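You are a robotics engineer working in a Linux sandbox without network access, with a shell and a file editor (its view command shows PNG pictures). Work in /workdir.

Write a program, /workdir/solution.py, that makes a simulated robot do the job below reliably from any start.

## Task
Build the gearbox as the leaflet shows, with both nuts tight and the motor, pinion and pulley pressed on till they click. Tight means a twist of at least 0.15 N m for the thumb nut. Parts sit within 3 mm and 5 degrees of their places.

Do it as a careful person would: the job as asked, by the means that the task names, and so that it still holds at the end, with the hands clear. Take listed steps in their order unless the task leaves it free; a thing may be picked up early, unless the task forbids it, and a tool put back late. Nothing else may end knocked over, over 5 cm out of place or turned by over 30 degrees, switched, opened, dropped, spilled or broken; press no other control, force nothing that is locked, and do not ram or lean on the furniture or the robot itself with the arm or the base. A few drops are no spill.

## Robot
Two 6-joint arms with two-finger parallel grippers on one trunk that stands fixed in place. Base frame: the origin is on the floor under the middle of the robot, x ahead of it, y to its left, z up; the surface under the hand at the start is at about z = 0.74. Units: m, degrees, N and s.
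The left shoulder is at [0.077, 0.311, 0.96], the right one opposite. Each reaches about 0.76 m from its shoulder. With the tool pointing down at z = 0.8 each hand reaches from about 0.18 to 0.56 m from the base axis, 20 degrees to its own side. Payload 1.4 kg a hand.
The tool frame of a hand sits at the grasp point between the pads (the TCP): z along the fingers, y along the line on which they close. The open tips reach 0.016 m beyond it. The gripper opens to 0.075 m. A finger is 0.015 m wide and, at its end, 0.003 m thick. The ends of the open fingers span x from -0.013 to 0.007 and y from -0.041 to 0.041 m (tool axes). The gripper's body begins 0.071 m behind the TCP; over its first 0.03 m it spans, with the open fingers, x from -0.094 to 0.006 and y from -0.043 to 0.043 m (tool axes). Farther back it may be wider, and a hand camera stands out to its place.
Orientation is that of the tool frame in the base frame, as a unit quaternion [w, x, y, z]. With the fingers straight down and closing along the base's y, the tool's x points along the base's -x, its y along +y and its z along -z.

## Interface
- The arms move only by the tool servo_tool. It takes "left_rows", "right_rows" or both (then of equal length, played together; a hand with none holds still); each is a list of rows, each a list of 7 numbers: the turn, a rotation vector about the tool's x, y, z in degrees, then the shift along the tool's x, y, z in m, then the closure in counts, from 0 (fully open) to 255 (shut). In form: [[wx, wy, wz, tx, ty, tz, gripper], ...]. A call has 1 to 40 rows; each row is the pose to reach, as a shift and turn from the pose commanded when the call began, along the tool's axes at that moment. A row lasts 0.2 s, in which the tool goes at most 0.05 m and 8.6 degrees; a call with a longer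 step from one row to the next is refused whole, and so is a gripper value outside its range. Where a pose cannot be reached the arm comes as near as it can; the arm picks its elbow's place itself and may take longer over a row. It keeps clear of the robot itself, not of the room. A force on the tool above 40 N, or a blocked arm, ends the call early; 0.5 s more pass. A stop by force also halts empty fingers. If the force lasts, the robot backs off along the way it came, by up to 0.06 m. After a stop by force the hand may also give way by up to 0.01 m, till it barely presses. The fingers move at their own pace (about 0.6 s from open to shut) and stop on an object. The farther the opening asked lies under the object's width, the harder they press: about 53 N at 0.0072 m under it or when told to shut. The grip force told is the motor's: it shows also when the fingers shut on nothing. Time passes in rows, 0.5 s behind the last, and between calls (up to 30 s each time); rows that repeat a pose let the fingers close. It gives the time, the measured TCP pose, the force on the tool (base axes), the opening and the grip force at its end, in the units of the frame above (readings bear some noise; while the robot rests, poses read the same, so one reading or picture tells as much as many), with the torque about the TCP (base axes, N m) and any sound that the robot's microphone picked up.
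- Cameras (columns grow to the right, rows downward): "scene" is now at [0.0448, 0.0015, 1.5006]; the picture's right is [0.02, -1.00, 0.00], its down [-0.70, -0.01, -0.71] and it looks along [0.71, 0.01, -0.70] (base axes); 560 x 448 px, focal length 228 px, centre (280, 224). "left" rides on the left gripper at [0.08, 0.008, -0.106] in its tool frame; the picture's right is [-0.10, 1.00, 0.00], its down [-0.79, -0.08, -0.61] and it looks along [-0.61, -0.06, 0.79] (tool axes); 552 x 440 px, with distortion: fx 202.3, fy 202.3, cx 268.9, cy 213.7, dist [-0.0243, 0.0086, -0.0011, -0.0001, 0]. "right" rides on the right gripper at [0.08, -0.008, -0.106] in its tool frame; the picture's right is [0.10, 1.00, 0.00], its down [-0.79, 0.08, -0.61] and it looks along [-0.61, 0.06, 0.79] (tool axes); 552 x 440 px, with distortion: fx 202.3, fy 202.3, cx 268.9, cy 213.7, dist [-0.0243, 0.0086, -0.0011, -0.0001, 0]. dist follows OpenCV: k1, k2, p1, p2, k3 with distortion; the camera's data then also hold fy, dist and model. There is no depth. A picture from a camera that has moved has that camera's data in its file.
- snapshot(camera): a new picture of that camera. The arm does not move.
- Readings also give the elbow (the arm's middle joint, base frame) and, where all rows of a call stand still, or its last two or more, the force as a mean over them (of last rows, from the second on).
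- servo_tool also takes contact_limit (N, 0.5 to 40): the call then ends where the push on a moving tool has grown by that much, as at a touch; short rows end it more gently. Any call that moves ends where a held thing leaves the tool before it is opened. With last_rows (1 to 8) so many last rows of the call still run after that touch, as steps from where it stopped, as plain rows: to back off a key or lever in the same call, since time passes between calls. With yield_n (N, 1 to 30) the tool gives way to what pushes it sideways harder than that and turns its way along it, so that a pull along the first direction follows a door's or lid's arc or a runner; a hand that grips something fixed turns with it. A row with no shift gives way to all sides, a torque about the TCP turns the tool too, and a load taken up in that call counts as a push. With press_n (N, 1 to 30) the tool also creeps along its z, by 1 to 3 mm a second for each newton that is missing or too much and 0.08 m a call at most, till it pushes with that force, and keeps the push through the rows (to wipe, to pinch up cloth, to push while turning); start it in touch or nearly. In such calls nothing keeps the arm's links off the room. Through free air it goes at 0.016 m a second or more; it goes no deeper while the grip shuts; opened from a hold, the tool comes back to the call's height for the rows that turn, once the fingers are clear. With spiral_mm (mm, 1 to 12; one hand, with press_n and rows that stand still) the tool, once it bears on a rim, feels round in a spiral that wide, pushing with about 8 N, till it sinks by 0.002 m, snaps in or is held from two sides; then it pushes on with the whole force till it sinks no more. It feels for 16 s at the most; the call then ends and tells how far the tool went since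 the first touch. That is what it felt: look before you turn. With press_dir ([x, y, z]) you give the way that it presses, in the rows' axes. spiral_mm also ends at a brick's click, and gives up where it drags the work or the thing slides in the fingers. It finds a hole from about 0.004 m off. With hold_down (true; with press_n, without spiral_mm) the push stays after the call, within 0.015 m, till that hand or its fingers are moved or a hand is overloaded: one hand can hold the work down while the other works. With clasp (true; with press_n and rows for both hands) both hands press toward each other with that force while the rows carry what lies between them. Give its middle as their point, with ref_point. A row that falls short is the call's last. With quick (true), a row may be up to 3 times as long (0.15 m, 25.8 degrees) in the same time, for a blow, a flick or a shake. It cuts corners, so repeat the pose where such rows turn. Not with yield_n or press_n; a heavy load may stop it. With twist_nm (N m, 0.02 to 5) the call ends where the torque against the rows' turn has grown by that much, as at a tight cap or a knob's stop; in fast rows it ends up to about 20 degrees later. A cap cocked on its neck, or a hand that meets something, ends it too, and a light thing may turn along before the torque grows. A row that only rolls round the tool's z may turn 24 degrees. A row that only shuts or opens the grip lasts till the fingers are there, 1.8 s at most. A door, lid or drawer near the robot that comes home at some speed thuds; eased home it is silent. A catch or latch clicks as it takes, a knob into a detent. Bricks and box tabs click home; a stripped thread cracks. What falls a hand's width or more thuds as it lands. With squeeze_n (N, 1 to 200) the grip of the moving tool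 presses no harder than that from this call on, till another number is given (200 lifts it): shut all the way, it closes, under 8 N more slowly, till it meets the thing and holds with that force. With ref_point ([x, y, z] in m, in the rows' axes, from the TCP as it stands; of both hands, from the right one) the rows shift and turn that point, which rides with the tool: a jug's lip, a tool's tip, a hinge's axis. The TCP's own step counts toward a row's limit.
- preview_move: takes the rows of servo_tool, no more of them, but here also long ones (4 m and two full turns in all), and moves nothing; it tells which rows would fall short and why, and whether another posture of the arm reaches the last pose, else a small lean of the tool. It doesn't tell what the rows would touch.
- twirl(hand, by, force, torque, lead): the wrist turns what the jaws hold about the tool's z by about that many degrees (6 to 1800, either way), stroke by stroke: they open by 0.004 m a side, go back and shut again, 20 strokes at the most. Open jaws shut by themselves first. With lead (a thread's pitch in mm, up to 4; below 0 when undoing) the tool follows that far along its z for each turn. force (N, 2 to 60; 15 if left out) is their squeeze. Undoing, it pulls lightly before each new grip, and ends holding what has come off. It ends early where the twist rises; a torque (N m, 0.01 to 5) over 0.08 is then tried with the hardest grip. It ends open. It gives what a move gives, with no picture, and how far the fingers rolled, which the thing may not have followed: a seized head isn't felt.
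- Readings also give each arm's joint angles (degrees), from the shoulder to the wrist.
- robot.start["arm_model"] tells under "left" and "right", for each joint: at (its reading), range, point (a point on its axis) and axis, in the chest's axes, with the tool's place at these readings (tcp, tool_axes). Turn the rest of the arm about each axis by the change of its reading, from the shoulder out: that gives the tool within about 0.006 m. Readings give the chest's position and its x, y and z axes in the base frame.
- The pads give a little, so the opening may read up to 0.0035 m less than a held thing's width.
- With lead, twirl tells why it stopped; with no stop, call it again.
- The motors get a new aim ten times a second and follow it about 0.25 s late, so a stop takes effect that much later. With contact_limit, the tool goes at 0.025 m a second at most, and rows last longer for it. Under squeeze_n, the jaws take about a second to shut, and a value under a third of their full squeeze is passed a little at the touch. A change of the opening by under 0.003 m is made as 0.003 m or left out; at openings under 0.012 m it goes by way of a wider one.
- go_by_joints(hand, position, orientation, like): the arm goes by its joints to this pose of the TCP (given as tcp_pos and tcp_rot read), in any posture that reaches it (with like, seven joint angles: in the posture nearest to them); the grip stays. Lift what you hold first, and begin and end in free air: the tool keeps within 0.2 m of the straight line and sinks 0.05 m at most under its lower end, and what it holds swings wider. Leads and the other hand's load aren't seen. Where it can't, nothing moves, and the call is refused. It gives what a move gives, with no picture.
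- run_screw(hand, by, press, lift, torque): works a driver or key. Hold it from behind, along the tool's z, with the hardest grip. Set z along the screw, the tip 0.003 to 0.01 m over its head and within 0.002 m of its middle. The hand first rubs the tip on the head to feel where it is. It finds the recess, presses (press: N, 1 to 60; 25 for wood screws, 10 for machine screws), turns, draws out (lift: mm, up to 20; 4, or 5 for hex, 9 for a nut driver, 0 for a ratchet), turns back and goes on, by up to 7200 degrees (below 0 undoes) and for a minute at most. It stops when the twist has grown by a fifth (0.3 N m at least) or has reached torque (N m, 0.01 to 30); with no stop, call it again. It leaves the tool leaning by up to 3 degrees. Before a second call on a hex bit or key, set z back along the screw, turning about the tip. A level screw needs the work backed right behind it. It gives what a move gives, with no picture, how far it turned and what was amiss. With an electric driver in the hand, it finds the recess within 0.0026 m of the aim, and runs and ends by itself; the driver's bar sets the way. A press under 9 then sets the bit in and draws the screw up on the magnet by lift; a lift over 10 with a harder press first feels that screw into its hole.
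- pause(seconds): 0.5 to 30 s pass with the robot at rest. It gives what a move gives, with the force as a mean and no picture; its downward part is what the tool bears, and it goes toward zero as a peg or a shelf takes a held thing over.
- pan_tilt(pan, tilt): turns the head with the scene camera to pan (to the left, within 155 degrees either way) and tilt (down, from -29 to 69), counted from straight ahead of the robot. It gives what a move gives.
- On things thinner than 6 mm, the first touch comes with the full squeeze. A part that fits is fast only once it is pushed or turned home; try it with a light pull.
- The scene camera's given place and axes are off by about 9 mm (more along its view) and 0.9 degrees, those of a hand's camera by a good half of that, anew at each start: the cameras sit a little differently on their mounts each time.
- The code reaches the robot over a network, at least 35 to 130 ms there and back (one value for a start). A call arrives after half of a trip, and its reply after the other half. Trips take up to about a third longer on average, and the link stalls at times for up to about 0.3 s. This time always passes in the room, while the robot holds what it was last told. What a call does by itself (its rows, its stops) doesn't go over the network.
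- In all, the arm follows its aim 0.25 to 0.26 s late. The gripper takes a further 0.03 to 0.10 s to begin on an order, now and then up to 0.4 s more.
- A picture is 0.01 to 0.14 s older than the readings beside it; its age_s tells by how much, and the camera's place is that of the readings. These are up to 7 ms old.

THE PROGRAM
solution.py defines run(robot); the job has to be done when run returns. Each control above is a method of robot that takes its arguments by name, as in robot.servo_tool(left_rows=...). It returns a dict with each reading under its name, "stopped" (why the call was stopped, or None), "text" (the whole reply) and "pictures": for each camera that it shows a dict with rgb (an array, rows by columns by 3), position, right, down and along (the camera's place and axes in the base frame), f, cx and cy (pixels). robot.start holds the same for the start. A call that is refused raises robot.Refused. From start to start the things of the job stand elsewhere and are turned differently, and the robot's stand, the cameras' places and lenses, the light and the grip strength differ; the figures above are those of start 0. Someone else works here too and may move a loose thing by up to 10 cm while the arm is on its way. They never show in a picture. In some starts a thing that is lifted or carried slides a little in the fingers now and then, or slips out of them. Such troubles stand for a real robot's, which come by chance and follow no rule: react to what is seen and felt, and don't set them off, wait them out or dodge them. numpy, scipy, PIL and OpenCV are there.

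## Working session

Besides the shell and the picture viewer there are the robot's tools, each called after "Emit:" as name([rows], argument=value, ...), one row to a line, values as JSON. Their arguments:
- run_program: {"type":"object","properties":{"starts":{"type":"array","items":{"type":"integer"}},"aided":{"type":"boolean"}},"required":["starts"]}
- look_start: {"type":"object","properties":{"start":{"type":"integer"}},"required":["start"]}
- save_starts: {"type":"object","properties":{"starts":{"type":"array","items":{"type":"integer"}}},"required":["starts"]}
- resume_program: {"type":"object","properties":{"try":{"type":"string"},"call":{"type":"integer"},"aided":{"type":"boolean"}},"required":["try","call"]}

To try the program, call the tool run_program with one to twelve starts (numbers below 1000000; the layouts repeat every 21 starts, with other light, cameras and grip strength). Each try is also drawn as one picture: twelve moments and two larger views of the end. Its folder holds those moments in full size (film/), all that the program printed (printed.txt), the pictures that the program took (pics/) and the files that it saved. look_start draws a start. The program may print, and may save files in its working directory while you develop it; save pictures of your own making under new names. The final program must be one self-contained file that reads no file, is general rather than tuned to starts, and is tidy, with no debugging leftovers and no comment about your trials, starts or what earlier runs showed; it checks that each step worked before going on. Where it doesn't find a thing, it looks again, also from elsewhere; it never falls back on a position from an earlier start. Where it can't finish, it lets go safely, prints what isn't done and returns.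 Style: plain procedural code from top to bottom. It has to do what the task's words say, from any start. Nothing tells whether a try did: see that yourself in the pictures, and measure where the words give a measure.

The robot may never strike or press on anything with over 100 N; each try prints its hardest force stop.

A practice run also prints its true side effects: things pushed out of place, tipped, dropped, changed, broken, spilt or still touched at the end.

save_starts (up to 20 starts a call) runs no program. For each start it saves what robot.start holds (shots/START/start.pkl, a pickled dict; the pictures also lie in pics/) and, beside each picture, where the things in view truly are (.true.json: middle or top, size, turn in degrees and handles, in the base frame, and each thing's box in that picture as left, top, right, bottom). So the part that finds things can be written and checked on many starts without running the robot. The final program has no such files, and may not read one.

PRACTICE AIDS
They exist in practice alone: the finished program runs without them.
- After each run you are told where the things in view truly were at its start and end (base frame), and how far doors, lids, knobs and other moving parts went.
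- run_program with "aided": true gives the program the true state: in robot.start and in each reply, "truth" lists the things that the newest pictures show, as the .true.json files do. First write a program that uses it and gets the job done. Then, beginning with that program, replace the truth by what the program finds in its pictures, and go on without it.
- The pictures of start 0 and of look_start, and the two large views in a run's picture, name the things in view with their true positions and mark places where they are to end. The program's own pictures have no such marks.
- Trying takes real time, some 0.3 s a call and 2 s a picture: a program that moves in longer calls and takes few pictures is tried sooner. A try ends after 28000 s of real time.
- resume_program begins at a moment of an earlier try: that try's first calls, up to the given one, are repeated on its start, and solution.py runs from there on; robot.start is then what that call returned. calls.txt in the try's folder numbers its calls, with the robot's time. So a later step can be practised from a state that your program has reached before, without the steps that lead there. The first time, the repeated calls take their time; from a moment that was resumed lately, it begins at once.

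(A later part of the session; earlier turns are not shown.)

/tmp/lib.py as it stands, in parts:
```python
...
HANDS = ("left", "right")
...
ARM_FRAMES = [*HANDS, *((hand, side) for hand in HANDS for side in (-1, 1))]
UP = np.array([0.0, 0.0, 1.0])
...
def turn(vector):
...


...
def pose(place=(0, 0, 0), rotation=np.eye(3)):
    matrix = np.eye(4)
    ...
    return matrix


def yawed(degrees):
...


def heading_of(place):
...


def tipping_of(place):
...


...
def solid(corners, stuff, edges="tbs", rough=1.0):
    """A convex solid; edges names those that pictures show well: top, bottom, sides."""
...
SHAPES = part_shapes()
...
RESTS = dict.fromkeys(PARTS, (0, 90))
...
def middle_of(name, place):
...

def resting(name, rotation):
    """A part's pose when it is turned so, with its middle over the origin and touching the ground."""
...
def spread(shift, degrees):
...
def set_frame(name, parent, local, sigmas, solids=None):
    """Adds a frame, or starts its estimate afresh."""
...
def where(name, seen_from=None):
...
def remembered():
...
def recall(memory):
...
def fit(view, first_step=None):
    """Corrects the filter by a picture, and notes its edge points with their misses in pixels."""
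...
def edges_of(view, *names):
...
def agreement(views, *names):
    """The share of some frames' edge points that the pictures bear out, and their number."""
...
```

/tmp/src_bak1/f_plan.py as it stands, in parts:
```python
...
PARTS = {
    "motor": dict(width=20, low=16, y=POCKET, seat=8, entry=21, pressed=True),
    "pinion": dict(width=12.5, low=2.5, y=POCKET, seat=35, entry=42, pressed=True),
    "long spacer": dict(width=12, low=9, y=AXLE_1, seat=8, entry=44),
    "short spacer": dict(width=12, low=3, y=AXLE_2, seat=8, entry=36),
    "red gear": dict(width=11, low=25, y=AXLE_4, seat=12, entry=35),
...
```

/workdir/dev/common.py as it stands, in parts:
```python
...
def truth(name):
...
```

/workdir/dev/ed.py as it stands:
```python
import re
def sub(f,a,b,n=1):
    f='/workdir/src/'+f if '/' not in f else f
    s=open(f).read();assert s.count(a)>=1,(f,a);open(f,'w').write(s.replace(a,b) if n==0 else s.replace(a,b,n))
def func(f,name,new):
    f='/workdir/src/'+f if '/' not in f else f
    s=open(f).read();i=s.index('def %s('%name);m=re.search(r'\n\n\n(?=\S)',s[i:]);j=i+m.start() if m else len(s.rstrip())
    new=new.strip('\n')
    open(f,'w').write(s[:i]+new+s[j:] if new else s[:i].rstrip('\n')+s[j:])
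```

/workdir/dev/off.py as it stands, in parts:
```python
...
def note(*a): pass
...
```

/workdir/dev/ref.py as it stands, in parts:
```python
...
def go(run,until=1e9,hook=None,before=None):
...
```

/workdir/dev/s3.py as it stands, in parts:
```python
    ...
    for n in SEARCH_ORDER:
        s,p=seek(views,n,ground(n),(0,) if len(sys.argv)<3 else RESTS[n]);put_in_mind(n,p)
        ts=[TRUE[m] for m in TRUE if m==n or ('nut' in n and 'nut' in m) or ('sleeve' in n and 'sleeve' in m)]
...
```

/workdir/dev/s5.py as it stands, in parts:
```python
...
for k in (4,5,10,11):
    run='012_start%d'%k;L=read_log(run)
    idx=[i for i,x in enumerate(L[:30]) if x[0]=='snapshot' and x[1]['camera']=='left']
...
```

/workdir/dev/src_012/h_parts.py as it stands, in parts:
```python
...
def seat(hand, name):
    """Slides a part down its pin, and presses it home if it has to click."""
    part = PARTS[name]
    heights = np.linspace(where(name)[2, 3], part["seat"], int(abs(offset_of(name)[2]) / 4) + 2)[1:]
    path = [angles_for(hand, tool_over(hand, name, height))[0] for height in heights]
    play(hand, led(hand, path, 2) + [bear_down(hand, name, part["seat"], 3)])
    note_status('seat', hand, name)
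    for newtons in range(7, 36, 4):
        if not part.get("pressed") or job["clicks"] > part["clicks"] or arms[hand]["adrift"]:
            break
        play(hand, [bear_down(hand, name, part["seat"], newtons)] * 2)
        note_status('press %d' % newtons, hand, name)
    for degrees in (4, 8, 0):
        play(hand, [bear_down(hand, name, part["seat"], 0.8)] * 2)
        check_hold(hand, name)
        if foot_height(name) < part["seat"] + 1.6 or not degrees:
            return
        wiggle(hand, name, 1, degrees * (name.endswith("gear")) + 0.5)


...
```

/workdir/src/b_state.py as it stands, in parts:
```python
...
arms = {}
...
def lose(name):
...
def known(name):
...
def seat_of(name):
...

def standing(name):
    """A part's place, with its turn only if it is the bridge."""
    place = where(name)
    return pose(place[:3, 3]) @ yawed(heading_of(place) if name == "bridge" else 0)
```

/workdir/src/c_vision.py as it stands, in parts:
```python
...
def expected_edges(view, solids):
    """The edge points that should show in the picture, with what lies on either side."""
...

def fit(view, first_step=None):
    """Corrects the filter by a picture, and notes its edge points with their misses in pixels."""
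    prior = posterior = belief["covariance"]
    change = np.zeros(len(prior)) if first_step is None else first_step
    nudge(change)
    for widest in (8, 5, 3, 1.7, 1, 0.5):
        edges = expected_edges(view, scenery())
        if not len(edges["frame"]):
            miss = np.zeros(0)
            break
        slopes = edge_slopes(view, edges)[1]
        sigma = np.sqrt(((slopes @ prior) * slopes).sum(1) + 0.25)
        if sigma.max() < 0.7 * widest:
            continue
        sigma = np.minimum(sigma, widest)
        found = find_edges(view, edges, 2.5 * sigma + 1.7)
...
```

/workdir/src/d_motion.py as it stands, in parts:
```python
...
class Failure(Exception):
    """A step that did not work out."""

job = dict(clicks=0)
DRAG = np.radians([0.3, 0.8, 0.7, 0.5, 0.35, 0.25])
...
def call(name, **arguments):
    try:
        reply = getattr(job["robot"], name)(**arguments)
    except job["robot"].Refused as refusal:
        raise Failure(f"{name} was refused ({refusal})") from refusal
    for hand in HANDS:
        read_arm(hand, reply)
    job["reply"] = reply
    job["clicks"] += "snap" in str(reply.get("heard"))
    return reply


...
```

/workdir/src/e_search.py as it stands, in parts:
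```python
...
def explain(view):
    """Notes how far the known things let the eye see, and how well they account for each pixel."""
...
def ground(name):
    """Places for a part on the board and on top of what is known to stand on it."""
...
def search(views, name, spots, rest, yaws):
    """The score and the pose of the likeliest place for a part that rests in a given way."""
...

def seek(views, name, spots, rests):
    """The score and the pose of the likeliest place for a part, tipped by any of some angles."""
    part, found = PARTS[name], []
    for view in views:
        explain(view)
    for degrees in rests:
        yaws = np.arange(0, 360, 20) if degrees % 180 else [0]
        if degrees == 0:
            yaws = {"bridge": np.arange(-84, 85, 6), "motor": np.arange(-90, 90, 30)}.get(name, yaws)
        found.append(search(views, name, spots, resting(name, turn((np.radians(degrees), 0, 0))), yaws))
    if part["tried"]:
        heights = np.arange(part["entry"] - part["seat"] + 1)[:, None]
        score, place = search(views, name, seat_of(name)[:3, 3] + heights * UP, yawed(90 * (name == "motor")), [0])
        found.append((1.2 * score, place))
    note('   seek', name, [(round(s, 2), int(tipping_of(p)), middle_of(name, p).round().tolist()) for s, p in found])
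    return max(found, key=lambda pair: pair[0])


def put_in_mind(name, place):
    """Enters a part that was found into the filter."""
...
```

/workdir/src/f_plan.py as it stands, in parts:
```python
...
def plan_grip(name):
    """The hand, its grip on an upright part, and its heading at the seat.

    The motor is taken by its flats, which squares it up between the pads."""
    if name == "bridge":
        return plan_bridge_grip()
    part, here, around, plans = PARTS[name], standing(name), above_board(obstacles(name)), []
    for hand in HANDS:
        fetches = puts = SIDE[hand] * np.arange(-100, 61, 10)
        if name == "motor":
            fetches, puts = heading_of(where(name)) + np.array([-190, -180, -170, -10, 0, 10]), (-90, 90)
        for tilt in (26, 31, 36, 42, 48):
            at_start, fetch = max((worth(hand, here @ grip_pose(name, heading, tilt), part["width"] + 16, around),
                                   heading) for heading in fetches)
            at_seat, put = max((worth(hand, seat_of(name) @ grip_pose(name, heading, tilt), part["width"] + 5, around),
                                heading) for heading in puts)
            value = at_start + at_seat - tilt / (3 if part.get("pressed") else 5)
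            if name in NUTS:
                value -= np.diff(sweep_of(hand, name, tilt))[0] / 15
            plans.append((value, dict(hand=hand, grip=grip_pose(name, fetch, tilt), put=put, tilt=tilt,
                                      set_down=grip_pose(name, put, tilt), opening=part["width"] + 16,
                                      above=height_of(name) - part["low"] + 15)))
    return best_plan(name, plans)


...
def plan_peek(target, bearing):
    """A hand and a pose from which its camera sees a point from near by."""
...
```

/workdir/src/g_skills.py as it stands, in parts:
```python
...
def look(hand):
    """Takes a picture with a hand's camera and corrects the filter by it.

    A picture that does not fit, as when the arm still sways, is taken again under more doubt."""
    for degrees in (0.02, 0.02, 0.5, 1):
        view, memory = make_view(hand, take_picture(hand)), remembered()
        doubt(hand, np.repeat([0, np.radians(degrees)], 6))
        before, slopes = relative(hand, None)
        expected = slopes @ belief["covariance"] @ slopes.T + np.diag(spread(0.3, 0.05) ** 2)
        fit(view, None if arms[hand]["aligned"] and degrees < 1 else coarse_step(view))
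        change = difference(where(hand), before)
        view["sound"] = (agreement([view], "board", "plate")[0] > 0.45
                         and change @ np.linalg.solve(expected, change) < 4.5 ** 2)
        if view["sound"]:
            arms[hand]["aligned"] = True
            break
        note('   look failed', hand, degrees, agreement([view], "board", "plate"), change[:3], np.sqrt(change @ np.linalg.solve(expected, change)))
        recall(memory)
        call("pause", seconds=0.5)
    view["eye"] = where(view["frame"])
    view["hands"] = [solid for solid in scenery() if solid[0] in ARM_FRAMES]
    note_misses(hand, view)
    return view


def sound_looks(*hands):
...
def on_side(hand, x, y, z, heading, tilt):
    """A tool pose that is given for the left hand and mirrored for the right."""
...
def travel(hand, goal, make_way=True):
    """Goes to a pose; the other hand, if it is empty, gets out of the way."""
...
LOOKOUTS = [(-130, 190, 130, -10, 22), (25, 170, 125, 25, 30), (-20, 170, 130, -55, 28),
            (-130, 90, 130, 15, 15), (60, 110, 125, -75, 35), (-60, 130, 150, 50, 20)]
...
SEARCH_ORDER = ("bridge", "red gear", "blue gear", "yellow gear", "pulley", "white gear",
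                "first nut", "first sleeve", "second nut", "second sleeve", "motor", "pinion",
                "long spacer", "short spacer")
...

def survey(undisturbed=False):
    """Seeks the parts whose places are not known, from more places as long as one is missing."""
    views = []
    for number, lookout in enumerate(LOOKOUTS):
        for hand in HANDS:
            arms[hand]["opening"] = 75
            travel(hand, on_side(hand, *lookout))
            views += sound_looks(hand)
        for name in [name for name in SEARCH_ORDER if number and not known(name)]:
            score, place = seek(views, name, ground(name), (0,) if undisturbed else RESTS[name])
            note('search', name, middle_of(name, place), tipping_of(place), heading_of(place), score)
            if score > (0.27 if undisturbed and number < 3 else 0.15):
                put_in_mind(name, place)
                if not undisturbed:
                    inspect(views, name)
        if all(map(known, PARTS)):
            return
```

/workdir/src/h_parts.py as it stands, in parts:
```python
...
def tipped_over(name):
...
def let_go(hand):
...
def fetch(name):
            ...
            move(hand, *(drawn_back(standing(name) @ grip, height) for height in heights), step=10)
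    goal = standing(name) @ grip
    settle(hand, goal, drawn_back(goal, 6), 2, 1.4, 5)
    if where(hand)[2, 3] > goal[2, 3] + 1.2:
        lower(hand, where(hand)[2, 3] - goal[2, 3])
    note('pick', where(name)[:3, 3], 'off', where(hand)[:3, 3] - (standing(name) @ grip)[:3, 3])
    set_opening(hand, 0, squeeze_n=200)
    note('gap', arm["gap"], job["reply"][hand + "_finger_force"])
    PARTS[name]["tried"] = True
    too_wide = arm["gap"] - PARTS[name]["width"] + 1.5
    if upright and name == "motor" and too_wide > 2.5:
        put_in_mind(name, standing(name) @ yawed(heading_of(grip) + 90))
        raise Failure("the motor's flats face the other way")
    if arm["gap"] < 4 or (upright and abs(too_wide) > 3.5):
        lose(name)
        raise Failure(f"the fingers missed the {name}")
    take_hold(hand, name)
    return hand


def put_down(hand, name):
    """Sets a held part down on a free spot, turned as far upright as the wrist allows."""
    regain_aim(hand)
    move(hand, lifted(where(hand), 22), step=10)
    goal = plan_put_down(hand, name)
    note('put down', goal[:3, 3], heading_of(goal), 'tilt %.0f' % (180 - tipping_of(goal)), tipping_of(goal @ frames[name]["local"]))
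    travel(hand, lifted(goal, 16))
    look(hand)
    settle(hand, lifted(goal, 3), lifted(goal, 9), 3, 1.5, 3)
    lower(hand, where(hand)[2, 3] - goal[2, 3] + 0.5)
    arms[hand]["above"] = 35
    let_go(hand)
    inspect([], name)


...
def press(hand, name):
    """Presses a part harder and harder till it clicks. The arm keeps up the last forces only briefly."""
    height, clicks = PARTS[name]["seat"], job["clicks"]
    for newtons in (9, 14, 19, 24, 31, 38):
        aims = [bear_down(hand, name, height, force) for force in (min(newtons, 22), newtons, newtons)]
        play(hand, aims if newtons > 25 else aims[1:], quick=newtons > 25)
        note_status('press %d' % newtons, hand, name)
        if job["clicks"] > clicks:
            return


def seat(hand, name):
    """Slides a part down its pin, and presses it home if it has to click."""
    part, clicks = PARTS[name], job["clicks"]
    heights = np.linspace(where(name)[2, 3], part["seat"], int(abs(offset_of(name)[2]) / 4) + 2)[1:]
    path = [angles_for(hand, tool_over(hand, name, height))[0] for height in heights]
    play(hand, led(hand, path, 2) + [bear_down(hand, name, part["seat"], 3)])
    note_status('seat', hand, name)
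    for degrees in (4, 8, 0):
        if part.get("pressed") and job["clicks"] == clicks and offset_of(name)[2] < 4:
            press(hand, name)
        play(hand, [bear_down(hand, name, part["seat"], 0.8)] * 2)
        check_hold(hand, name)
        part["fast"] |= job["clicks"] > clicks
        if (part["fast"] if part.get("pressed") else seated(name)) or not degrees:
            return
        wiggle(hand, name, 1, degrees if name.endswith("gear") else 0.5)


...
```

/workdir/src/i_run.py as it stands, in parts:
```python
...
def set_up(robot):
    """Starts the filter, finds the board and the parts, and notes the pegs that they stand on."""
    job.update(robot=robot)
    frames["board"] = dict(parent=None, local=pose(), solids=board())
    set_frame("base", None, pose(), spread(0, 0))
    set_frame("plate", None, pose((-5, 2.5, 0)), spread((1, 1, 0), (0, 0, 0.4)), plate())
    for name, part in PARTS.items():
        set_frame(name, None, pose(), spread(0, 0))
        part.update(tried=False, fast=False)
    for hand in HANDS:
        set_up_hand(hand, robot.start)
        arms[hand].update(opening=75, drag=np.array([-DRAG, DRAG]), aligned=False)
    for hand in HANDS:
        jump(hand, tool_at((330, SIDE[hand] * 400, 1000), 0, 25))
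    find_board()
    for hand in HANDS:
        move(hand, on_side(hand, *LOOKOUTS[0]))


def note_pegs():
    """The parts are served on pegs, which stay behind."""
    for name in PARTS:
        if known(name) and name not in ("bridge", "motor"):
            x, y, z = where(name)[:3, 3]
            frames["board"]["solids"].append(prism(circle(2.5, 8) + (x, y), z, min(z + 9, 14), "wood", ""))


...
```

View /tmp/a.png

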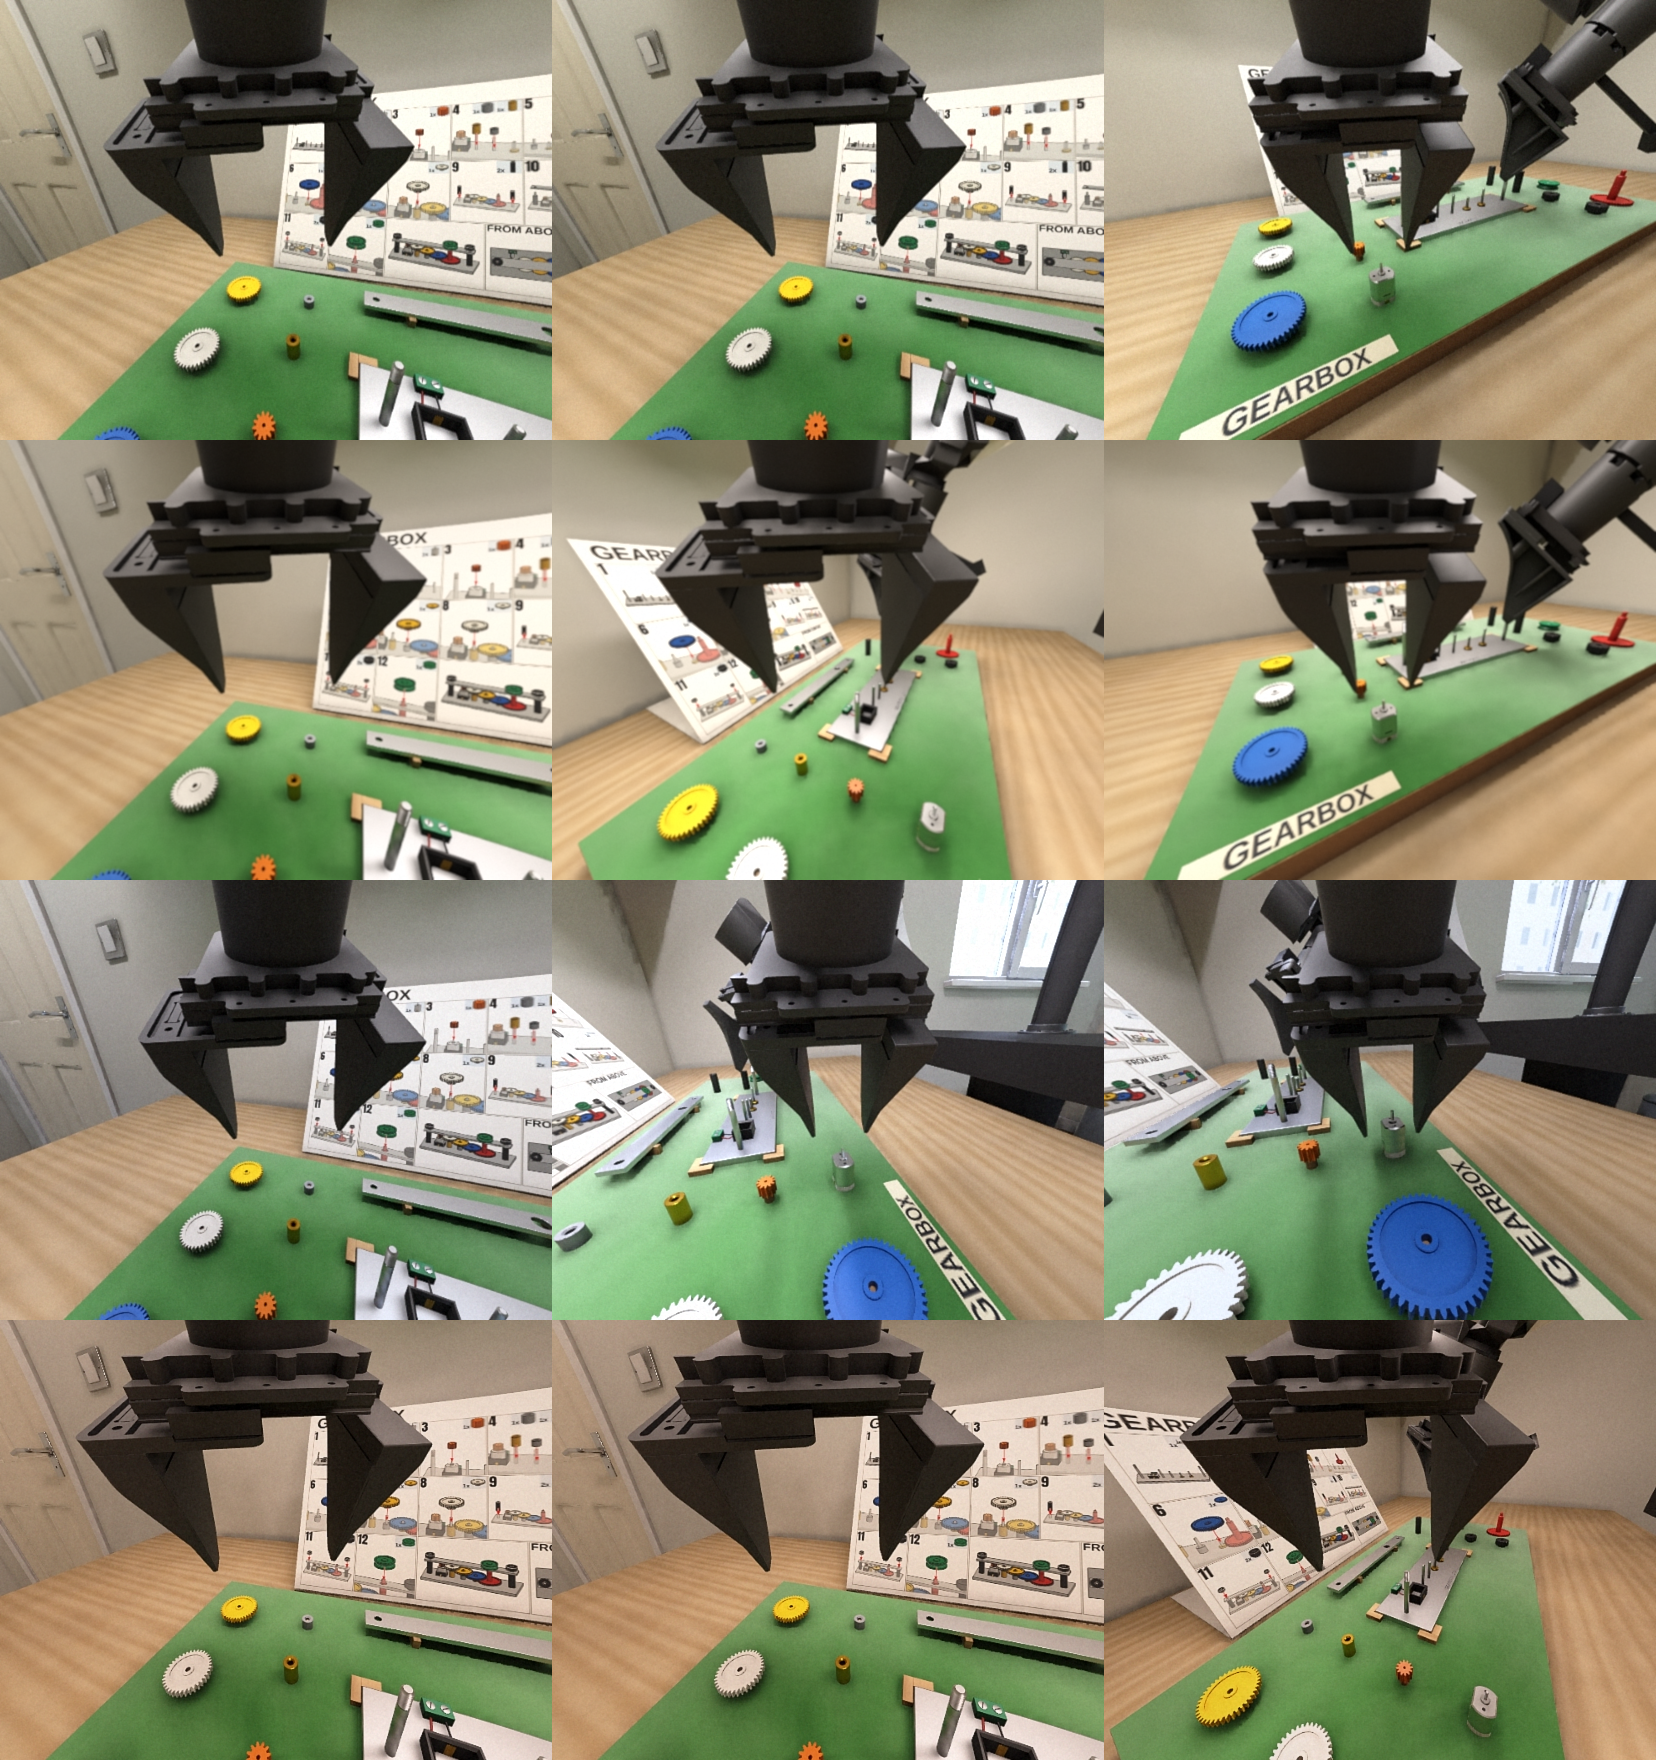

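```bash
cd /workdir/dev; cat ref.py; cat z2.py
```

```text
# re-filters a run's recorded events with the current src.  usage: from ref import *; go(run,until,hook)
import os;os.environ.setdefault('SRC','a-i')
from off import *
import off
exec(open('/workdir/dev/common.py').read().split('def note_status')[0])
VERB=[0]
off.note=lambda *a: VERB[0] and print('      ',*a)
off.call=lambda *a,**k:0
off.note_misses=lambda *a:0
def events(run):
    EV,PIC=pickle.load(open(f'/workdir/runs/{run}/events.pkl','rb'));out=[]
    for n,i,a in EV:
        if run<'013' and n=='confirm':
            if out[-1][0]=='confirm' and out[-1][2][0]==a[1] and out[-1][2][2]!=a[0] and len(out[-1][2])==3: out[-1]=(n,out[-1][1],out[-1][2]+(a[0],));continue
            a=(a[1],a[2],a[0])
        if run<'013' and n=='set_frame' and a[0]=='motor': a=(a[0],a[1],a[2]@yawed(90),*a[3:])
        out.append((n,i,a))
    return out,PIC
def go(run,until=1e9,hook=None,before=None):
    L=read_log(run);EV,PIC=events(run)
    for n,i,a in EV:
        if i>=until: break
        if n=='set_up': continue
        if n=='state':
            for d,s in zip((frames,belief,arms),a): d.clear();d.update(s)
            frames['board']['solids']=board();frames['plate']['solids']=plate()
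            for h in HANDS:
                frames[h]['solids']=palm(SIDE[h])
                for s in(-1,1): frames[h,s]['solids']=finger(s)
        elif n=='reply':
            for h in HANDS: read_arm(h,L[i][2])
        elif n=='set_frame': set_frame(*a[:4],SHAPES[a[0]] if a[4] else None)
        elif n in('look','confirm'):
            def tp(c):
                j=next(j for j in range(i+1,len(L)) if L[j][0]=='snapshot' and L[j][1]['camera']==c);r=L[j][2]
                job['truth']=r.get('truth',[])+[t for t in seen if t['name'] not in [u['name'] for u in r.get('truth',[])]];seen[:]=job['truth']
                return dict(r['pictures'][c],rgb=np.array(Image.open(PIC[j]).convert('RGB')),index=j+1)
            off.take_picture=tp;seen=[]
            lk=off.look;got=[];m={h:where(h) for h in HANDS}
            off.look=lambda h:got.append((h,lk(h))) or got[-1][1]
            if before: before(i+2,n,a)
            res=getattr(off,n)(*a);off.look=lk
            for k,(h,v) in enumerate(got[:2]):
                if hook: hook(i+2+k,h,v,where(h)[:3,3]-m[h][:3,3],res if n=='confirm' else None)
        else: getattr(off,n)(*a)
def line(i,h,v,moved,res):
    held=[n for n in PARTS if frames[n]['parent'] in HANDS]
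    print(i,h,'ok ' if v['sound'] else 'BAD',*['%.2f/%d'%agreement([v],n) for n in('board','plate')],'moved',moved,'eye z %.0f'%v['eye'][2,3],res if res is not None else '',*[(n,'%.2f/%d'%agreement([v],n),truth(n)) for n in held])
if __name__=='__main__':
    lo,hi=map(int,sys.argv[2:4]);VERB[0]=len(sys.argv)>4
    go(sys.argv[1],hi,lambda i,*a:i>=lo and line(i,*a))
# confirm on recorded data, with and without an added error
from ref import *
import off
def terr(name):
    c=carried(where(name),(0,0,height_of(name)/2))
    ts=[np.array(t['centre'])*1000-(550,25,765) for t in job.get('truth',[]) if t['name']==TN.get(name,name)]
    return min((c-t for t in ts),key=np.linalg.norm) if ts else np.full(3,np.nan)
rng=np.random.default_rng(1)
for run in sys.argv[1:]:
    out=[];cf=off.confirm;looks=[];idx=[0]
    def conf(name,sig,*h):
        if name=='motor' or (run=='012_start5' and idx[0]>105): return cf(name,sig,*h)
        m0=remembered();res=cf(name,sig,*h);m1=remembered();good=where(name);e1=terr(name)
        recall(m0);st=np.zeros(len(belief['covariance']));st[frames[name]['slot']]=rng.normal(size=6)*sig*.8;nudge(st)
        e0=where(name)[:3,3]-good[:3,3];r2=cf(name,sig,*h);e2=where(name)[:3,3]-good[:3,3]
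        out.append((run[9:],idx[0],h,name,frames[name]['parent'],res,e1,r2,e0,e2));recall(m1);return res
    off.confirm=conf
    def hook(i,h,v,moved,res):
        looks.append((i,v['sound'],agreement([v],'board','plate')[0]))
    go(run,84 if run=='012_start2' else 1e9,hook=hook,before=lambda i,*h:idx.__setitem__(0,i));off.confirm=cf
    pickle.dump((out,looks),open(f'/tmp/z2_{run}.pkl','wb'))
    print(run,len(out),'unsound',[l for l in looks if not l[1]],np.percentile([l[2] for l in looks],[0,5,50]))
```

```bash
cd /workdir/dev; cat > s6.py <<'EOF'
from ref import *
import off
for k in eval(sys.argv[1]):
    def hook(i,h,v,moved,res):
        if h!='left': return
        m=remembered();out=[]
        for yaw in range(0,180,30):
            set_frame('motor',None,pose((-94,165.5,0))@yawed(yaw),spread((1.5,1.5,0),(0,0,15)),SHAPES['motor'])
            w=dict(v);fit(w);e=edges_of(w,'motor');top=e['local'][:,2]>23
            out.append('%d>%.0f %.2f/%d (%.2f)'%(yaw,heading_of(where('motor'))%180,*agreement([w],'motor'),np.mean(1/(1+(e['miss'][top]/.3)**2)) if top.any() else 0));recall(m)
        print(k,i,(v['eye'][:3,3]-(-95,165,24)).round(),' | '.join(out))
    go('012_start%d'%k,{4:22,5:26,10:24,11:26}[k],hook)
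EOF
OMP_NUM_THREADS=1 python3 s6.py "(4,5,10,11)"
```

```text
4 9 [-152.   49.  175.] 0>12 0.66/61 (0.35) | 30>36 0.68/60 (0.30) | 60>77 0.73/61 (0.31) | 90>81 0.78/60 (0.38) | 120>115 0.72/61 (0.40) | 150>129 0.63/60 (0.36)
4 13 [  5. -41. 153.] 0>0 0.00/0 (0.00) | 30>30 0.00/0 (0.00) | 60>60 0.00/0 (0.00) | 90>90 0.00/0 (0.00) | 120>120 0.00/0 (0.00) | 150>150 0.00/0 (0.00)
4 19 [-113.   45.  102.] 0>16 0.63/90 (0.39) | 30>29 0.58/90 (0.29) | 60>66 0.66/90 (0.36) | 90>87 0.77/90 (0.40) | 120>104 0.77/89 (0.38) | 150>119 0.66/91 (0.48)
4 21 [-116.   45.   72.] 0>14 0.64/101 (0.43) | 30>33 0.71/100 (0.48) | 60>62 0.76/100 (0.54) | 90>93 0.79/100 (0.58) | 120>113 0.80/99 (0.53) | 150>124 0.78/101 (0.45)
5 9 [-154.   45.  167.] 0>5 0.46/64 (0.23) | 30>36 0.59/63 (0.28) | 60>73 0.61/63 (0.29) | 90>96 0.67/62 (0.47) | 120>109 0.70/64 (0.40) | 150>129 0.70/63 (0.35)
5 13 [  7. -38. 148.] 0>0 0.00/0 (0.00) | 30>30 0.00/0 (0.00) | 60>60 0.00/0 (0.00) | 90>90 0.00/0 (0.00) | 120>120 0.00/0 (0.00) | 150>150 0.00/0 (0.00)
5 17 [ 11. 106. 159.] 0>2 0.39/75 (0.19) | 30>30 0.45/75 (0.26) | 60>63 0.34/77 (0.19) | 90>82 0.60/71 (0.37) | 120>100 0.49/77 (0.35) | 150>156 0.45/76 (0.26)
5 23 [-114.   47.   99.] 0>10 0.55/92 (0.26) | 30>26 0.59/91 (0.27) | 60>74 0.62/92 (0.33) | 90>91 0.72/90 (0.37) | 120>116 0.69/90 (0.43) | 150>120 0.74/91 (0.42)
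5 25 [-114.   47.   67.] 0>18 0.63/101 (0.38) | 30>40 0.69/101 (0.41) | 60>69 0.70/101 (0.41) | 90>90 0.77/101 (0.43) | 120>106 0.72/102 (0.48) | 150>120 0.70/103 (0.46)
10 9 [-159.   56.  178.] 0>11 0.59/60 (0.24) | 30>40 0.61/59 (0.30) | 60>73 0.68/59 (0.38) | 90>98 0.81/59 (0.48) | 120>111 0.74/59 (0.46) | 150>130 0.58/59 (0.34)
10 13 [ -2. -40. 162.] 0>0 0.00/0 (0.00) | 30>30 0.00/0 (0.00) | 60>60 0.00/0 (0.00) | 90>90 0.00/0 (0.00) | 120>120 0.00/0 (0.00) | 150>150 0.00/0 (0.00)
10 19 [ 36. 129. 100.] 0>179 0.49/86 (0.24) | 30>32 0.45/85 (0.27) | 60>72 0.56/86 (0.44) | 90>90 0.81/86 (0.53) | 120>91 0.82/85 (0.57) | 150>144 0.49/86 (0.32)
10 21 [ 35. 128.  66.] 0>172 0.42/98 (0.19) | 30>24 0.34/98 (0.22) | 60>59 0.69/98 (0.44) | 90>90 0.78/97 (0.39) | 120>91 0.83/97 (0.38) | 150>155 0.53/98 (0.28)
10 24 [ 34. 129.  64.] 0>176 0.47/91 (0.38) | 30>37 0.53/91 (0.35) | 60>74 0.87/89 (0.53) | 90>75 0.88/89 (0.52) | 120>127 0.56/91 (0.40) | 150>147 0.57/90 (0.34)
11 9 [-146.   45.  169.] 0>15 0.57/64 (0.35) | 30>24 0.56/63 (0.28) | 60>87 0.77/63 (0.47) | 90>90 0.77/63 (0.45) | 120>113 0.59/64 (0.41) | 150>132 0.69/63 (0.39)
11 13 [ 12. -39. 143.] 0>0 0.00/0 (0.00) | 30>30 0.00/0 (0.00) | 60>60 0.00/0 (0.00) | 90>90 0.00/0 (0.00) | 120>120 0.00/0 (0.00) | 150>150 0.00/0 (0.00)
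11 17 [ 13.  99. 155.] 0>2 0.44/78 (0.29) | 30>29 0.42/78 (0.31) | 60>83 0.72/73 (0.36) | 90>84 0.71/73 (0.35) | 120>85 0.71/73 (0.34) | 150>149 0.47/78 (0.32)
11 23 [-113.   24.   95.] 0>15 0.63/94 (0.33) | 30>30 0.59/96 (0.37) | 60>83 0.84/95 (0.49) | 90>90 0.88/96 (0.54) | 120>101 0.83/94 (0.48) | 150>141 0.64/95 (0.28)
11 25 [-113.   23.   61.] 0>22 0.57/110 (0.35) | 30>38 0.73/110 (0.42) | 60>67 0.79/109 (0.48) | 90>89 0.89/109 (0.53) | 120>112 0.74/108 (0.45) | 150>143 0.59/109 (0.25)
```

```bash
cd /workdir; cat > /tmp/e.py <<'EOF'
import sys;sys.path.insert(0,'/workdir/dev')
from ed import *
sub('c_vision.py','''def fit(view, first_step=None):''','''def fit(view, first_step=None, earlier=False):''')
sub('c_vision.py','''        edges = expected_edges(view, scenery())
        if not len''','''        edges = expected_edges(view, scenery(ARM_FRAMES) + view["hands"] if earlier else scenery())
        if not len''')
sub('g_skills.py','''    view["hands"] = [solid for solid in scenery() if solid[0] in ARM_FRAMES]
''','''    view["hands"] = [(name, place, dict(shape, stuff=shape["stuff"].replace("finger", "hand")))
                     for name, place, shape in scenery() if name in ARM_FRAMES]
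''')
func('e_search.py','seek','''
def seek(views, name, spots, rests):
    """Scores and poses of the likeliest places for a part, one for each way to rest, the best first."""
    part, found = PARTS[name], []
    for view in views:
        explain(view)
    for degrees in rests:
        yaws = np.arange(0, 360, 20) if degrees % 180 else [0]
        if degrees == 0:
            yaws = {"bridge": np.arange(-84, 85, 6), "motor": np.arange(-90, 90, 30)}.get(name, yaws)
        found.append(search(views, name, spots, resting(name, turn((np.radians(degrees), 0, 0))), yaws))
    if part["tried"]:
        heights = np.arange(part["entry"] - part["seat"] + 1)[:, None]
        score, place = search(views, name, seat_of(name)[:3, 3] + heights * UP, yawed(90 * (name == "motor")), [0])
        found.append((1.2 * score, place))
    note('   seek', name, [('%.2f' % s, int(tipping_of(p)), middle_of(name, p).round().tolist()) for s, p in found])
    return sorted(found, key=lambda pair: -pair[0])
''')
open('/workdir/src/e_search.py','a').write('''

def try_place(views, name, place):
    """Fits a part's edges in earlier pictures, beginning at a guess. Returns the share that shows."""
    put_in_mind(name, place)
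    views = [dict(view, frame="earlier camera") for view in views]
    for view in views:
        set_frame("earlier camera", None, view["eye"], spread(0.3, 0.1))
        fit(view, earlier=True)
    return agreement(views, name)[0]
''')
func('g_skills.py','inspect','''
def inspect(name):
    """Looks from near by and from several sides at a part, to see just where and how it rests."""
    middle, views = middle_of(name, where(name)), []
    for bearing in (-70, 70, 0, -35, 35):
        peek = plan_peek(middle, bearing) if len(views) < 3 else None
        if peek:
            arms[peek[0]]["opening"] = 75
            travel(*peek)
            views += sound_looks(peek[0])
    if not views:
        return
    lose(name)
    spots, memory = ground(name), remembered()
    found = seek(views, name, spots[np.hypot(*(spots - middle).T[:2]) < 45], RESTS[name])
    choices = [(0.45, memory)]
    for score, place in found:
        turns = range(0, 180, 30) if name == "motor" and tipping_of(place) < 1 else [0]
        for degrees in turns if score > found[0][0] - 0.15 else ():
            share = try_place(views, name, place @ yawed(degrees))
            note('   try', name, '%.2f %.2f' % (score, share), 'tip %.0f yaw %.0f' % (tipping_of(where(name)), heading_of(where(name))), middle_of(name, where(name)), truth(name))
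            choices.append((score + 0.6 * share, remembered()))
            recall(memory)
    recall(max(choices, key=lambda pair: pair[0])[1])
    note('inspect', name, len(views), known(name), middle_of(name, where(name)), 'tip %.0f yaw %.0f' % (tipping_of(where(name)), heading_of(where(name))), truth(name))
''')
func('g_skills.py','survey','''
def survey(undisturbed=False):
    """Seeks the parts whose places are not known, from more places as long as one is missing."""
    views = []
    for number, lookout in enumerate(LOOKOUTS):
        for hand in HANDS:
            arms[hand]["opening"] = 75
            travel(hand, on_side(hand, *lookout))
            views += sound_looks(hand)
        for name in [name for name in SEARCH_ORDER if number and not known(name)]:
            score, place = seek(views, name, ground(name), (0,) if undisturbed else RESTS[name])[0]
            if score > (0.27 if undisturbed and number < 3 and name != "motor" else 0.15):
                put_in_mind(name, place)
                if not undisturbed:
                    inspect(name)
        if all(map(known, PARTS)):
            return
''')
sub('h_parts.py','inspect([], name)','inspect(name)',0)
sub('i_run.py','inspect([], name)','inspect(name)',0)
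sub('i_run.py','''    set_frame("base", None, pose(), spread(0, 0))
''','''    for name in ("base", "earlier camera", *PARTS):
        set_frame(name, None, pose(), spread(0, 0))
''')
sub('i_run.py','''    for name, part in PARTS.items():
        set_frame(name, None, pose(), spread(0, 0))
''','''    for part in PARTS.values():
''')
sub('i_run.py','''        note_pegs()
''','''        note_pegs()
        inspect("motor")
''')
func('b_state.py','standing','''
def standing(name):
    """A part's place, with its turn only if that matters."""
    place = where(name)
    turned = name in ("bridge", "motor") and tipping_of(place) < 20
    return pose(place[:3, 3]) @ yawed(heading_of(place) if turned else 0)
''')
sub('f_plan.py','''            fetches, puts = heading_of(where(name)) + np.array([-190, -180, -170, -10, 0, 10]), (-90, 90)''','''            fetches, puts = (0, 180), (-90, 90)''')
sub('/workdir/dev/s3.py',"RESTS[n]);put","RESTS[n])[0];put")
EOF
python3 /tmp/e.py; grep -n "tipped_over" src/*.py
```

```text
src/h_parts.py:12:    if name == "bridge" or tipped_over(name):
src/h_parts.py:31:def tipped_over(name):
src/h_parts.py:70:    upright = not tipped_over(name)
src/i_run.py:54:    if tipped_over(name):
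```

```bash
cd /workdir; cat > /tmp/e.py <<'EOF'
import sys;sys.path.insert(0,'/workdir/dev')
from ed import *
sub('h_parts.py','''    if upright and name == "motor" and too_wide > 2.5:
        put_in_mind(name, standing(name) @ yawed(heading_of(grip) + 90))
        raise Failure("the motor's flats face the other way")
''','''    if upright and name == "motor" and too_wide > 1.5:
        let_go(hand)
        if too_wide > 4:
            put_in_mind(name, standing(name) @ yawed(90))
        else:
            inspect(name)
        raise Failure("the motor was not caught by its flats")
''')
sub('h_parts.py','''    PARTS[name]["tried"] = True
''','''    PARTS[name]["tried"], job["clicked"] = True, False
''')
sub('d_motion.py','job = dict(clicks=0)','job = dict(clicked=False)')
sub('d_motion.py','job["clicks"] += "snap"','job["clicked"] |= "snap"')
sub('h_parts.py','''    height, clicks = PARTS[name]["seat"], job["clicks"]
''','''    height = PARTS[name]["seat"]
''')
sub('h_parts.py','''        if job["clicks"] > clicks:
''','''        if job["clicked"]:
''')
sub('h_parts.py','''    part, clicks = PARTS[name], job["clicks"]
''','''    part = PARTS[name]
''')
sub('h_parts.py','job["clicks"] == clicks and','not job["clicked"] and')
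sub('h_parts.py','''part["fast"] |= job["clicks"] > clicks''','''part["fast"] |= job["clicked"]''')
sub('h_parts.py','''def tipped_over(name):
    return tipping_of(where(name)) > 20


''','')
sub('b_state.py','''def standing(name):''','''def tipped_over(name):
    return tipping_of(where(name)) > 20


def standing(name):''')
sub('b_state.py','''and tipping_of(place) < 20''','''and not tipped_over(name)''')
EOF
python3 /tmp/e.py; sh dev/build.sh x7; export OMP_NUM_THREADS=1
(timeout 570 python3 dev/mock.py 1 "topple:motor" "topple:pinion:(-90,100,40)" "topple:long spacer:(-12,125,-103)" "drop:short spacer:(60,130,0)" "topple:first sleeve:(60,-130,100)" "drop:bridge:(61,6,1)"> /tmp/m1.txt 2>&1 &) ; timeout 570 python3 dev/mock.py 2 "slide:motor" "move:pinion:(-100,90,0)" "topple:red gear:(-90,-100,40)" "flip:blue gear:(-90,140,0)" "drop:yellow gear:(60,200,0)" "flip:first nut:(-80,-130,0)" "topple:second nut:(-80,-130,30)" "topple:pulley:(-90,-150,70)" > /tmp/m2.txt 2>&1; cat /tmp/m1.txt /tmp/m2.txt
```

```text
1940 solution.py
MOCK move:pinion:(-100,90,0)
MOCK slide:motor
MOCK hit left -1.4 {'p'} at 59
MOCK hit left -1.1 {'p'} at 73
MOCK hit left -1.9 {'p'} at 95
At the pinion: the pinion is not where it was.
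MOCK topple:red gear:(-90,-100,40)
At the red gear: the red gear has slipped out.
At the red gear: the red gear is not where it was.
At the red gear: the red gear is not where it was.
At the red gear: the red gear is not where it was.
At the red gear: the red gear is not where it was.
At the red gear: the red gear is not where it was.
At the red gear: the red gear is not where it was.
At the red gear: the red gear is not where it was.
Not done: red gear, blue gear, yellow gear, white gear, first sleeve, second sleeve, bridge, first nut, second nut, pulley.
clock 559 real 173
blue gear [-80. 258. -11.]; white gear [  2. 204. -27.]; yellow gear [ 84. 230. -19.]; motor [0. 0. 0.]; pinion [0. 0. 0.]; long spacer [0. 0. 0.]; short spacer [0. 0. 0.]; bridge [105.   0. -38.]; first nut [-90. -80. -53.]; second nut [-30. -80. -53.]; first sleeve [ 30. -80.  -8.]; second sleeve [ 90. -80.  -8.]; red gear [-85.  -57.   12.4]; pulley [  15. -202.  -54.]; 
```

```bash
cd /workdir; cat /tmp/m1.txt; grep -v "unseen\|settle" /tmp/mock2/dev.txt | grep -n -A28 "the red gear has slipped" | cut -c1-200;  grep -v "unseen\|settle" /tmp/mock2/dev.txt | sed -n 16,40p | cut -c1-200
```

```text
108:[173 235 95] FAILURE the red gear has slipped out
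109-[185 257 99]    seek red gear [('-0.02', 0, [-70.0, -104.0, 25.0]), ('0.25', 115, [-68.0, -115.0, 13.0]), ('-0.54', 0, [-11.0, -41.0, 37.0])]
110-[193 284 103]    seek red gear [('0.40', 0, [-78.0, -98.0, 25.0]), ('0.50', 115, [-69.0, -111.0, 13.0]), ('-0.62', 0, [1.0, -49.0, 37.0])]
111-[193 284 104]    try red gear 0.50 0.20 tip 115 yaw -128 [ -73.17 -112.9    13.45] err [  0.76   6.25 -10.99] tilt 90 yaw 40
112-[193 284 105]    try red gear 0.40 0.09 tip 0 yaw -0 [-76.36 -97.71  25.  ] err [-2.43 21.44  0.56] tilt 90 yaw 40
113-[193 284 105] inspect red gear 3 True [ -73.17 -112.9    13.45] tip 115 yaw -128 err [  0.76   6.25 -10.99] tilt 90 yaw 40
114-[193 284 105] ===== red gear right tilt 0 -40.18026169171914 None False
115-[195 288 106]    refit ('right',) red gear 0.17 138 [  0.23 138.  ] [-4.02  0.85  0.01]
116-[195 288 106] FAILURE the red gear is not where it was
117-[203 303 110]    seek red gear [('-0.03', 0, [-73.0, -102.0, 25.0]), ('0.21', 115, [-74.0, -122.0, 13.0]), ('-0.55', 0, [-11.0, -41.0, 37.0])]
118-[209 318 114]    seek red gear [('0.40', 0, [-79.0, -98.0, 25.0]), ('0.51', 115, [-73.0, -108.0, 13.0]), ('-0.60', 0, [1.0, -45.0, 37.0])]
119-[209 318 114]    try red gear 0.51 0.21 tip 117 yaw -118 [ -72.26 -107.73   13.33] err [  1.67  11.42 -11.11] tilt 90 yaw 40
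120-[209 318 115]    try red gear 0.40 0.09 tip 0 yaw -0 [-79.77 -98.39  25.  ] err [-5.84 20.76  0.56] tilt 90 yaw 40
121-[209 318 115] inspect red gear 3 True [ -72.26 -107.73   13.33] tip 117 yaw -118 err [  1.67  11.42 -11.11] tilt 90 yaw 40
122-[209 318 116] ===== red gear right tilt 0 -29.31382534401347 None False
123-[211 321 117]    refit ('right',) red gear 0.13 130 [  0.16 131.  ] [-1.58  2.44  0.  ]
124-[211 321 117] FAILURE the red gear is not where it was
125-[219 338 121]    seek red gear [('-0.02', 0, [-71.0, -106.0, 25.0]), ('0.26', 115, [-69.0, -115.0, 13.0]), ('-0.55', 0, [-11.0, -41.0, 37.0])]
126-[227 364 125]    seek red gear [('0.41', 0, [-79.0, -101.0, 25.0]), ('0.51', 115, [-70.0, -113.0, 13.0]), ('-0.61', 0, [1.0, -48.0, 37.0])]
127-[227 364 126]    try red gear 0.51 0.18 tip 116 yaw -131 [ -73.24 -113.66   12.77] err [  0.69   5.49 -11.67] tilt 90 yaw 40
128-[227 364 127]    try red gear 0.41 0.09 tip 0 yaw -0 [-76.55 -97.89  25.  ] err [-2.62 21.27  0.56] tilt 90 yaw 40
129-[227 364 127] inspect red gear 3 True [ -73.24 -113.66   12.77] tip 116 yaw -131 err [  0.69   5.49 -11.67] tilt 90 yaw 40
130-[227 364 128] ===== red gear right tilt 0 -40.90669734517081 None False
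131-[229 368 129]    refit ('right',) red gear 0.25 137 [  0.3 136. ] [-3.45  1.73  0.  ]
132-[229 368 129] FAILURE the red gear is not where it was
133-[237 383 132]    seek red gear [('-0.03', 0, [-73.0, -102.0, 25.0]), ('0.25', 115, [-70.0, -120.0, 13.0]), ('-0.55', 0, [-11.0, -41.0, 37.0])]
134-[245 410 136]    seek red gear [('0.41', 0, [-79.0, -97.0, 25.0]), ('0.51', 115, [-70.0, -110.0, 13.0]), ('-0.61', 0, [1.0, -49.0, 37.0])]
135-[245 410 137]    try red gear 0.51 0.18 tip 117 yaw -126 [ -71.79 -107.13   13.76] err [  2.14  12.02 -10.67] tilt 90 yaw 40
136-[245 410 138]    try red gear 0.41 0.11 tip 0 yaw -0 [-79.02 -96.75  25.  ] err [-5.09 22.4   0.56] tilt 90 yaw 40
[21 39 22]    seek motor [('0.29', 0, [-93.0, 165.0, 17.0]), ('0.16', 90, [-89.0, 169.0, 7.0])]
[21 39 23]    try motor 0.29 1.00 tip 0 yaw -90 [-94.95 165.    17.  ] err [ 0.05 -0.   -0.  ] tilt 0 yaw 90
[21 39 24]    try motor 0.29 0.32 tip 0 yaw -60 [-92.94 165.24  17.  ] err [ 2.06  0.24 -0.  ] tilt 0 yaw 90
[21 39 25]    try motor 0.29 0.45 tip 0 yaw -34 [-94.94 165.02  17.  ] err [ 0.06  0.02 -0.  ] tilt 0 yaw 90
[21 39 25]    try motor 0.29 0.19 tip 0 yaw 7 [-94.47 163.63  17.  ] err [ 0.53 -1.37 -0.  ] tilt 0 yaw 90
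[21 39 26]    try motor 0.29 0.98 tip 0 yaw 89 [-94.96 165.01  17.  ] err [ 0.04  0.01 -0.  ] tilt 0 yaw 90
[21 39 27]    try motor 0.29 1.00 tip 0 yaw 90 [-94.95 164.99  17.  ] err [ 0.05 -0.01 -0.  ] tilt 0 yaw 90
[21 39 28]    try motor 0.16 0.12 tip 89 yaw -100 [-92.   164.17   7.77] err [ 3.   -0.83 -9.23] tilt 0 yaw 90
[21 39 28] inspect motor 3 True [-94.95 164.99  17.  ] tip 0 yaw 90 err [ 0.05 -0.01 -0.  ] tilt 0 yaw 90
[21 39 28] ===== motor left tilt 26 180.0 -90 True
[22 44 29]    watch (array([-141.96,  -46.73,   36.42]), np.float64(-35.0))
[27 50 31] pick [-94.96 164.99  -0.  ] off [-0.16 -0.38  0.05]
[28 51 31] gap 13.565505406987558 0
[30 58 31]    watch (array([-141.96,  -46.73,   36.42]), np.float64(-35.0))
[32 58 33]    refit ('left', 'right') motor 0.34 105 [  0.8 113. ] [6.04 0.13 1.19]
[32 58 33]    held 1 [ 0.5   5.02 16.63] tilt [-0.06 -7.89] yaw -90.0 in hand [18.79  0.12 31.99] 33.9 err [ 0.07 -0.07  0.06] tilt 8 yaw 90
[33 59 33]    down [ 2.16  4.22 13.05] F [0, 0, 0] M [0, 0, 0] lead [ 0.3  -0.25  0.76 -0.45  0.4   0.25] gap 13.6 0
[34 62 33]    wiggle [-7.53  6.01 -0.33] F [0, 0, 0] M [0, 0, 0] lead [-0.12  0.05  0.7  -0.5  -0.17  0.25] gap 13.6 0
[36 62 34]    held 1 [-7.61  6.01 -0.42] tilt [ 1.73 -1.91] yaw -90.1 in hand [18.89  0.1  31.98] 33.9 err [ 0.05  0.03 -0.01] tilt 3 yaw 90
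[37 65 34]    wiggle [-5.31  2.87 -7.63] F [0, 0, 0] M [0, 0, 0] lead [-0.06  0.57  0.87 -0.38  0.63  0.24] gap 13.6 0
[39 65 36]    held 1 [-5.34  3.   -7.54] tilt [ 1.21 -0.73] yaw -90.2 in hand [18.97  0.1  31.84] 33.7 err [0.03 0.23 0.08] tilt 2 yaw 90
[40 68 36]    wiggle [-1.47  0.98 -7.56] F [0, 0, 0] M [0, 0, 0] lead [ 0.    1.22  1.09 -0.22  0.97  0.23] gap 13.6 0
[41 69 36]    seat [ 8.88 -4.38 13.08] F [0, 0, 0] M [0, 0, 0] lead [ 0.    2.03  1.37  1.1   1.37 -0.01] gap 13.6 0
[44 70 37]    held 1 [ 5.93 -2.42  7.41] tilt [-1.29  0.41] yaw -90.0 in hand [18.87  0.09 32.03] 33.8 err [ 0.04  0.01 -0.03] tilt 1 yaw 90
[45 73 37]    wiggle [-8.22  5.28 -5.32] F [0, 0, 0] M [0, 0, 0] lead [-0.06  0.3   0.28 -0.25  0.23  0.25] gap 13.6 0
```

```bash
cd /workdir; cat /tmp/m1.txt; ps aux | grep mock.py | head -2 | cut -c1-100; grep "=====\|FAIL\|inspect\|put down\|LEFT\|Error\|gap [0-9.]* 0$" /tmp/mock1/dev.txt | grep -v "lead" | cut -c1-190 | head -70
```

```text
agent     5947  0.0  0.0   7696  3236 ?        S    15:08   0:00 timeout 570 python3 dev/mock.py 1 t
[21 39 28] inspect motor 3 True [-94.97 164.99  17.  ] tip 0 yaw 90 err [ 0.03 -0.01 -0.  ] tilt 0 yaw 90
[21 39 28] ===== motor left tilt 26 180.0 -90 True
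[28 51 31] gap 13.526166104016731 0
[30 55 31] FAILURE the motor has slipped out
[48 95 41] inspect motor 3 True [-51.05 136.19   7.46] tip 90 yaw -9 err [ 0.02 -0.07 -0.04] tilt 90 yaw 90
[48 95 41] ===== motor left tilt 15 -0.12310247391892025 None False
[53 100 43] gap 18.42538303078075 0
[54 102 43] put down [-99.99   1.74  20.  ] -89.99999999999999 tilt 15 90.16338472645259
[69 142 48] inspect motor 3 True [-99.88  -0.11   7.41] tip 90 yaw -141 err [ 0.   -0.04 -0.09] tilt 90 yaw 0
[69 142 48] ===== motor right tilt 42 90.2451400229557 None False
[75 155 50] gap 18.419605978429534 0
[76 157 52] put down [-100.18   -6.18   17.96] 89.99999999999996 tilt 42 90.09089182078371
[91 197 57] inspect motor 3 True [-99.9   10.33   7.4 ] tip 89 yaw 178 err [ 0.02 10.01 -0.1 ] tilt 90 yaw 0
[91 197 57] ===== motor left tilt 52 -90.04520665274853 None False
[96 205 59] gap 18.420910178954685 0
[97 207 61] put down [-95.88  86.99  26.51] 59.99999999999999 tilt 32 5.174121437576502
[112 249 72] inspect motor 3 False [-99.43  73.64  26.96] tip 1 yaw -31 err [ 0.09 -0.02  9.96] tilt 180 yaw -45
[138 318 109] FAILURE the motor is not to be seen
[162 381 147] FAILURE the motor is not to be seen
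[186 442 185] FAILURE the motor is not to be seen
```

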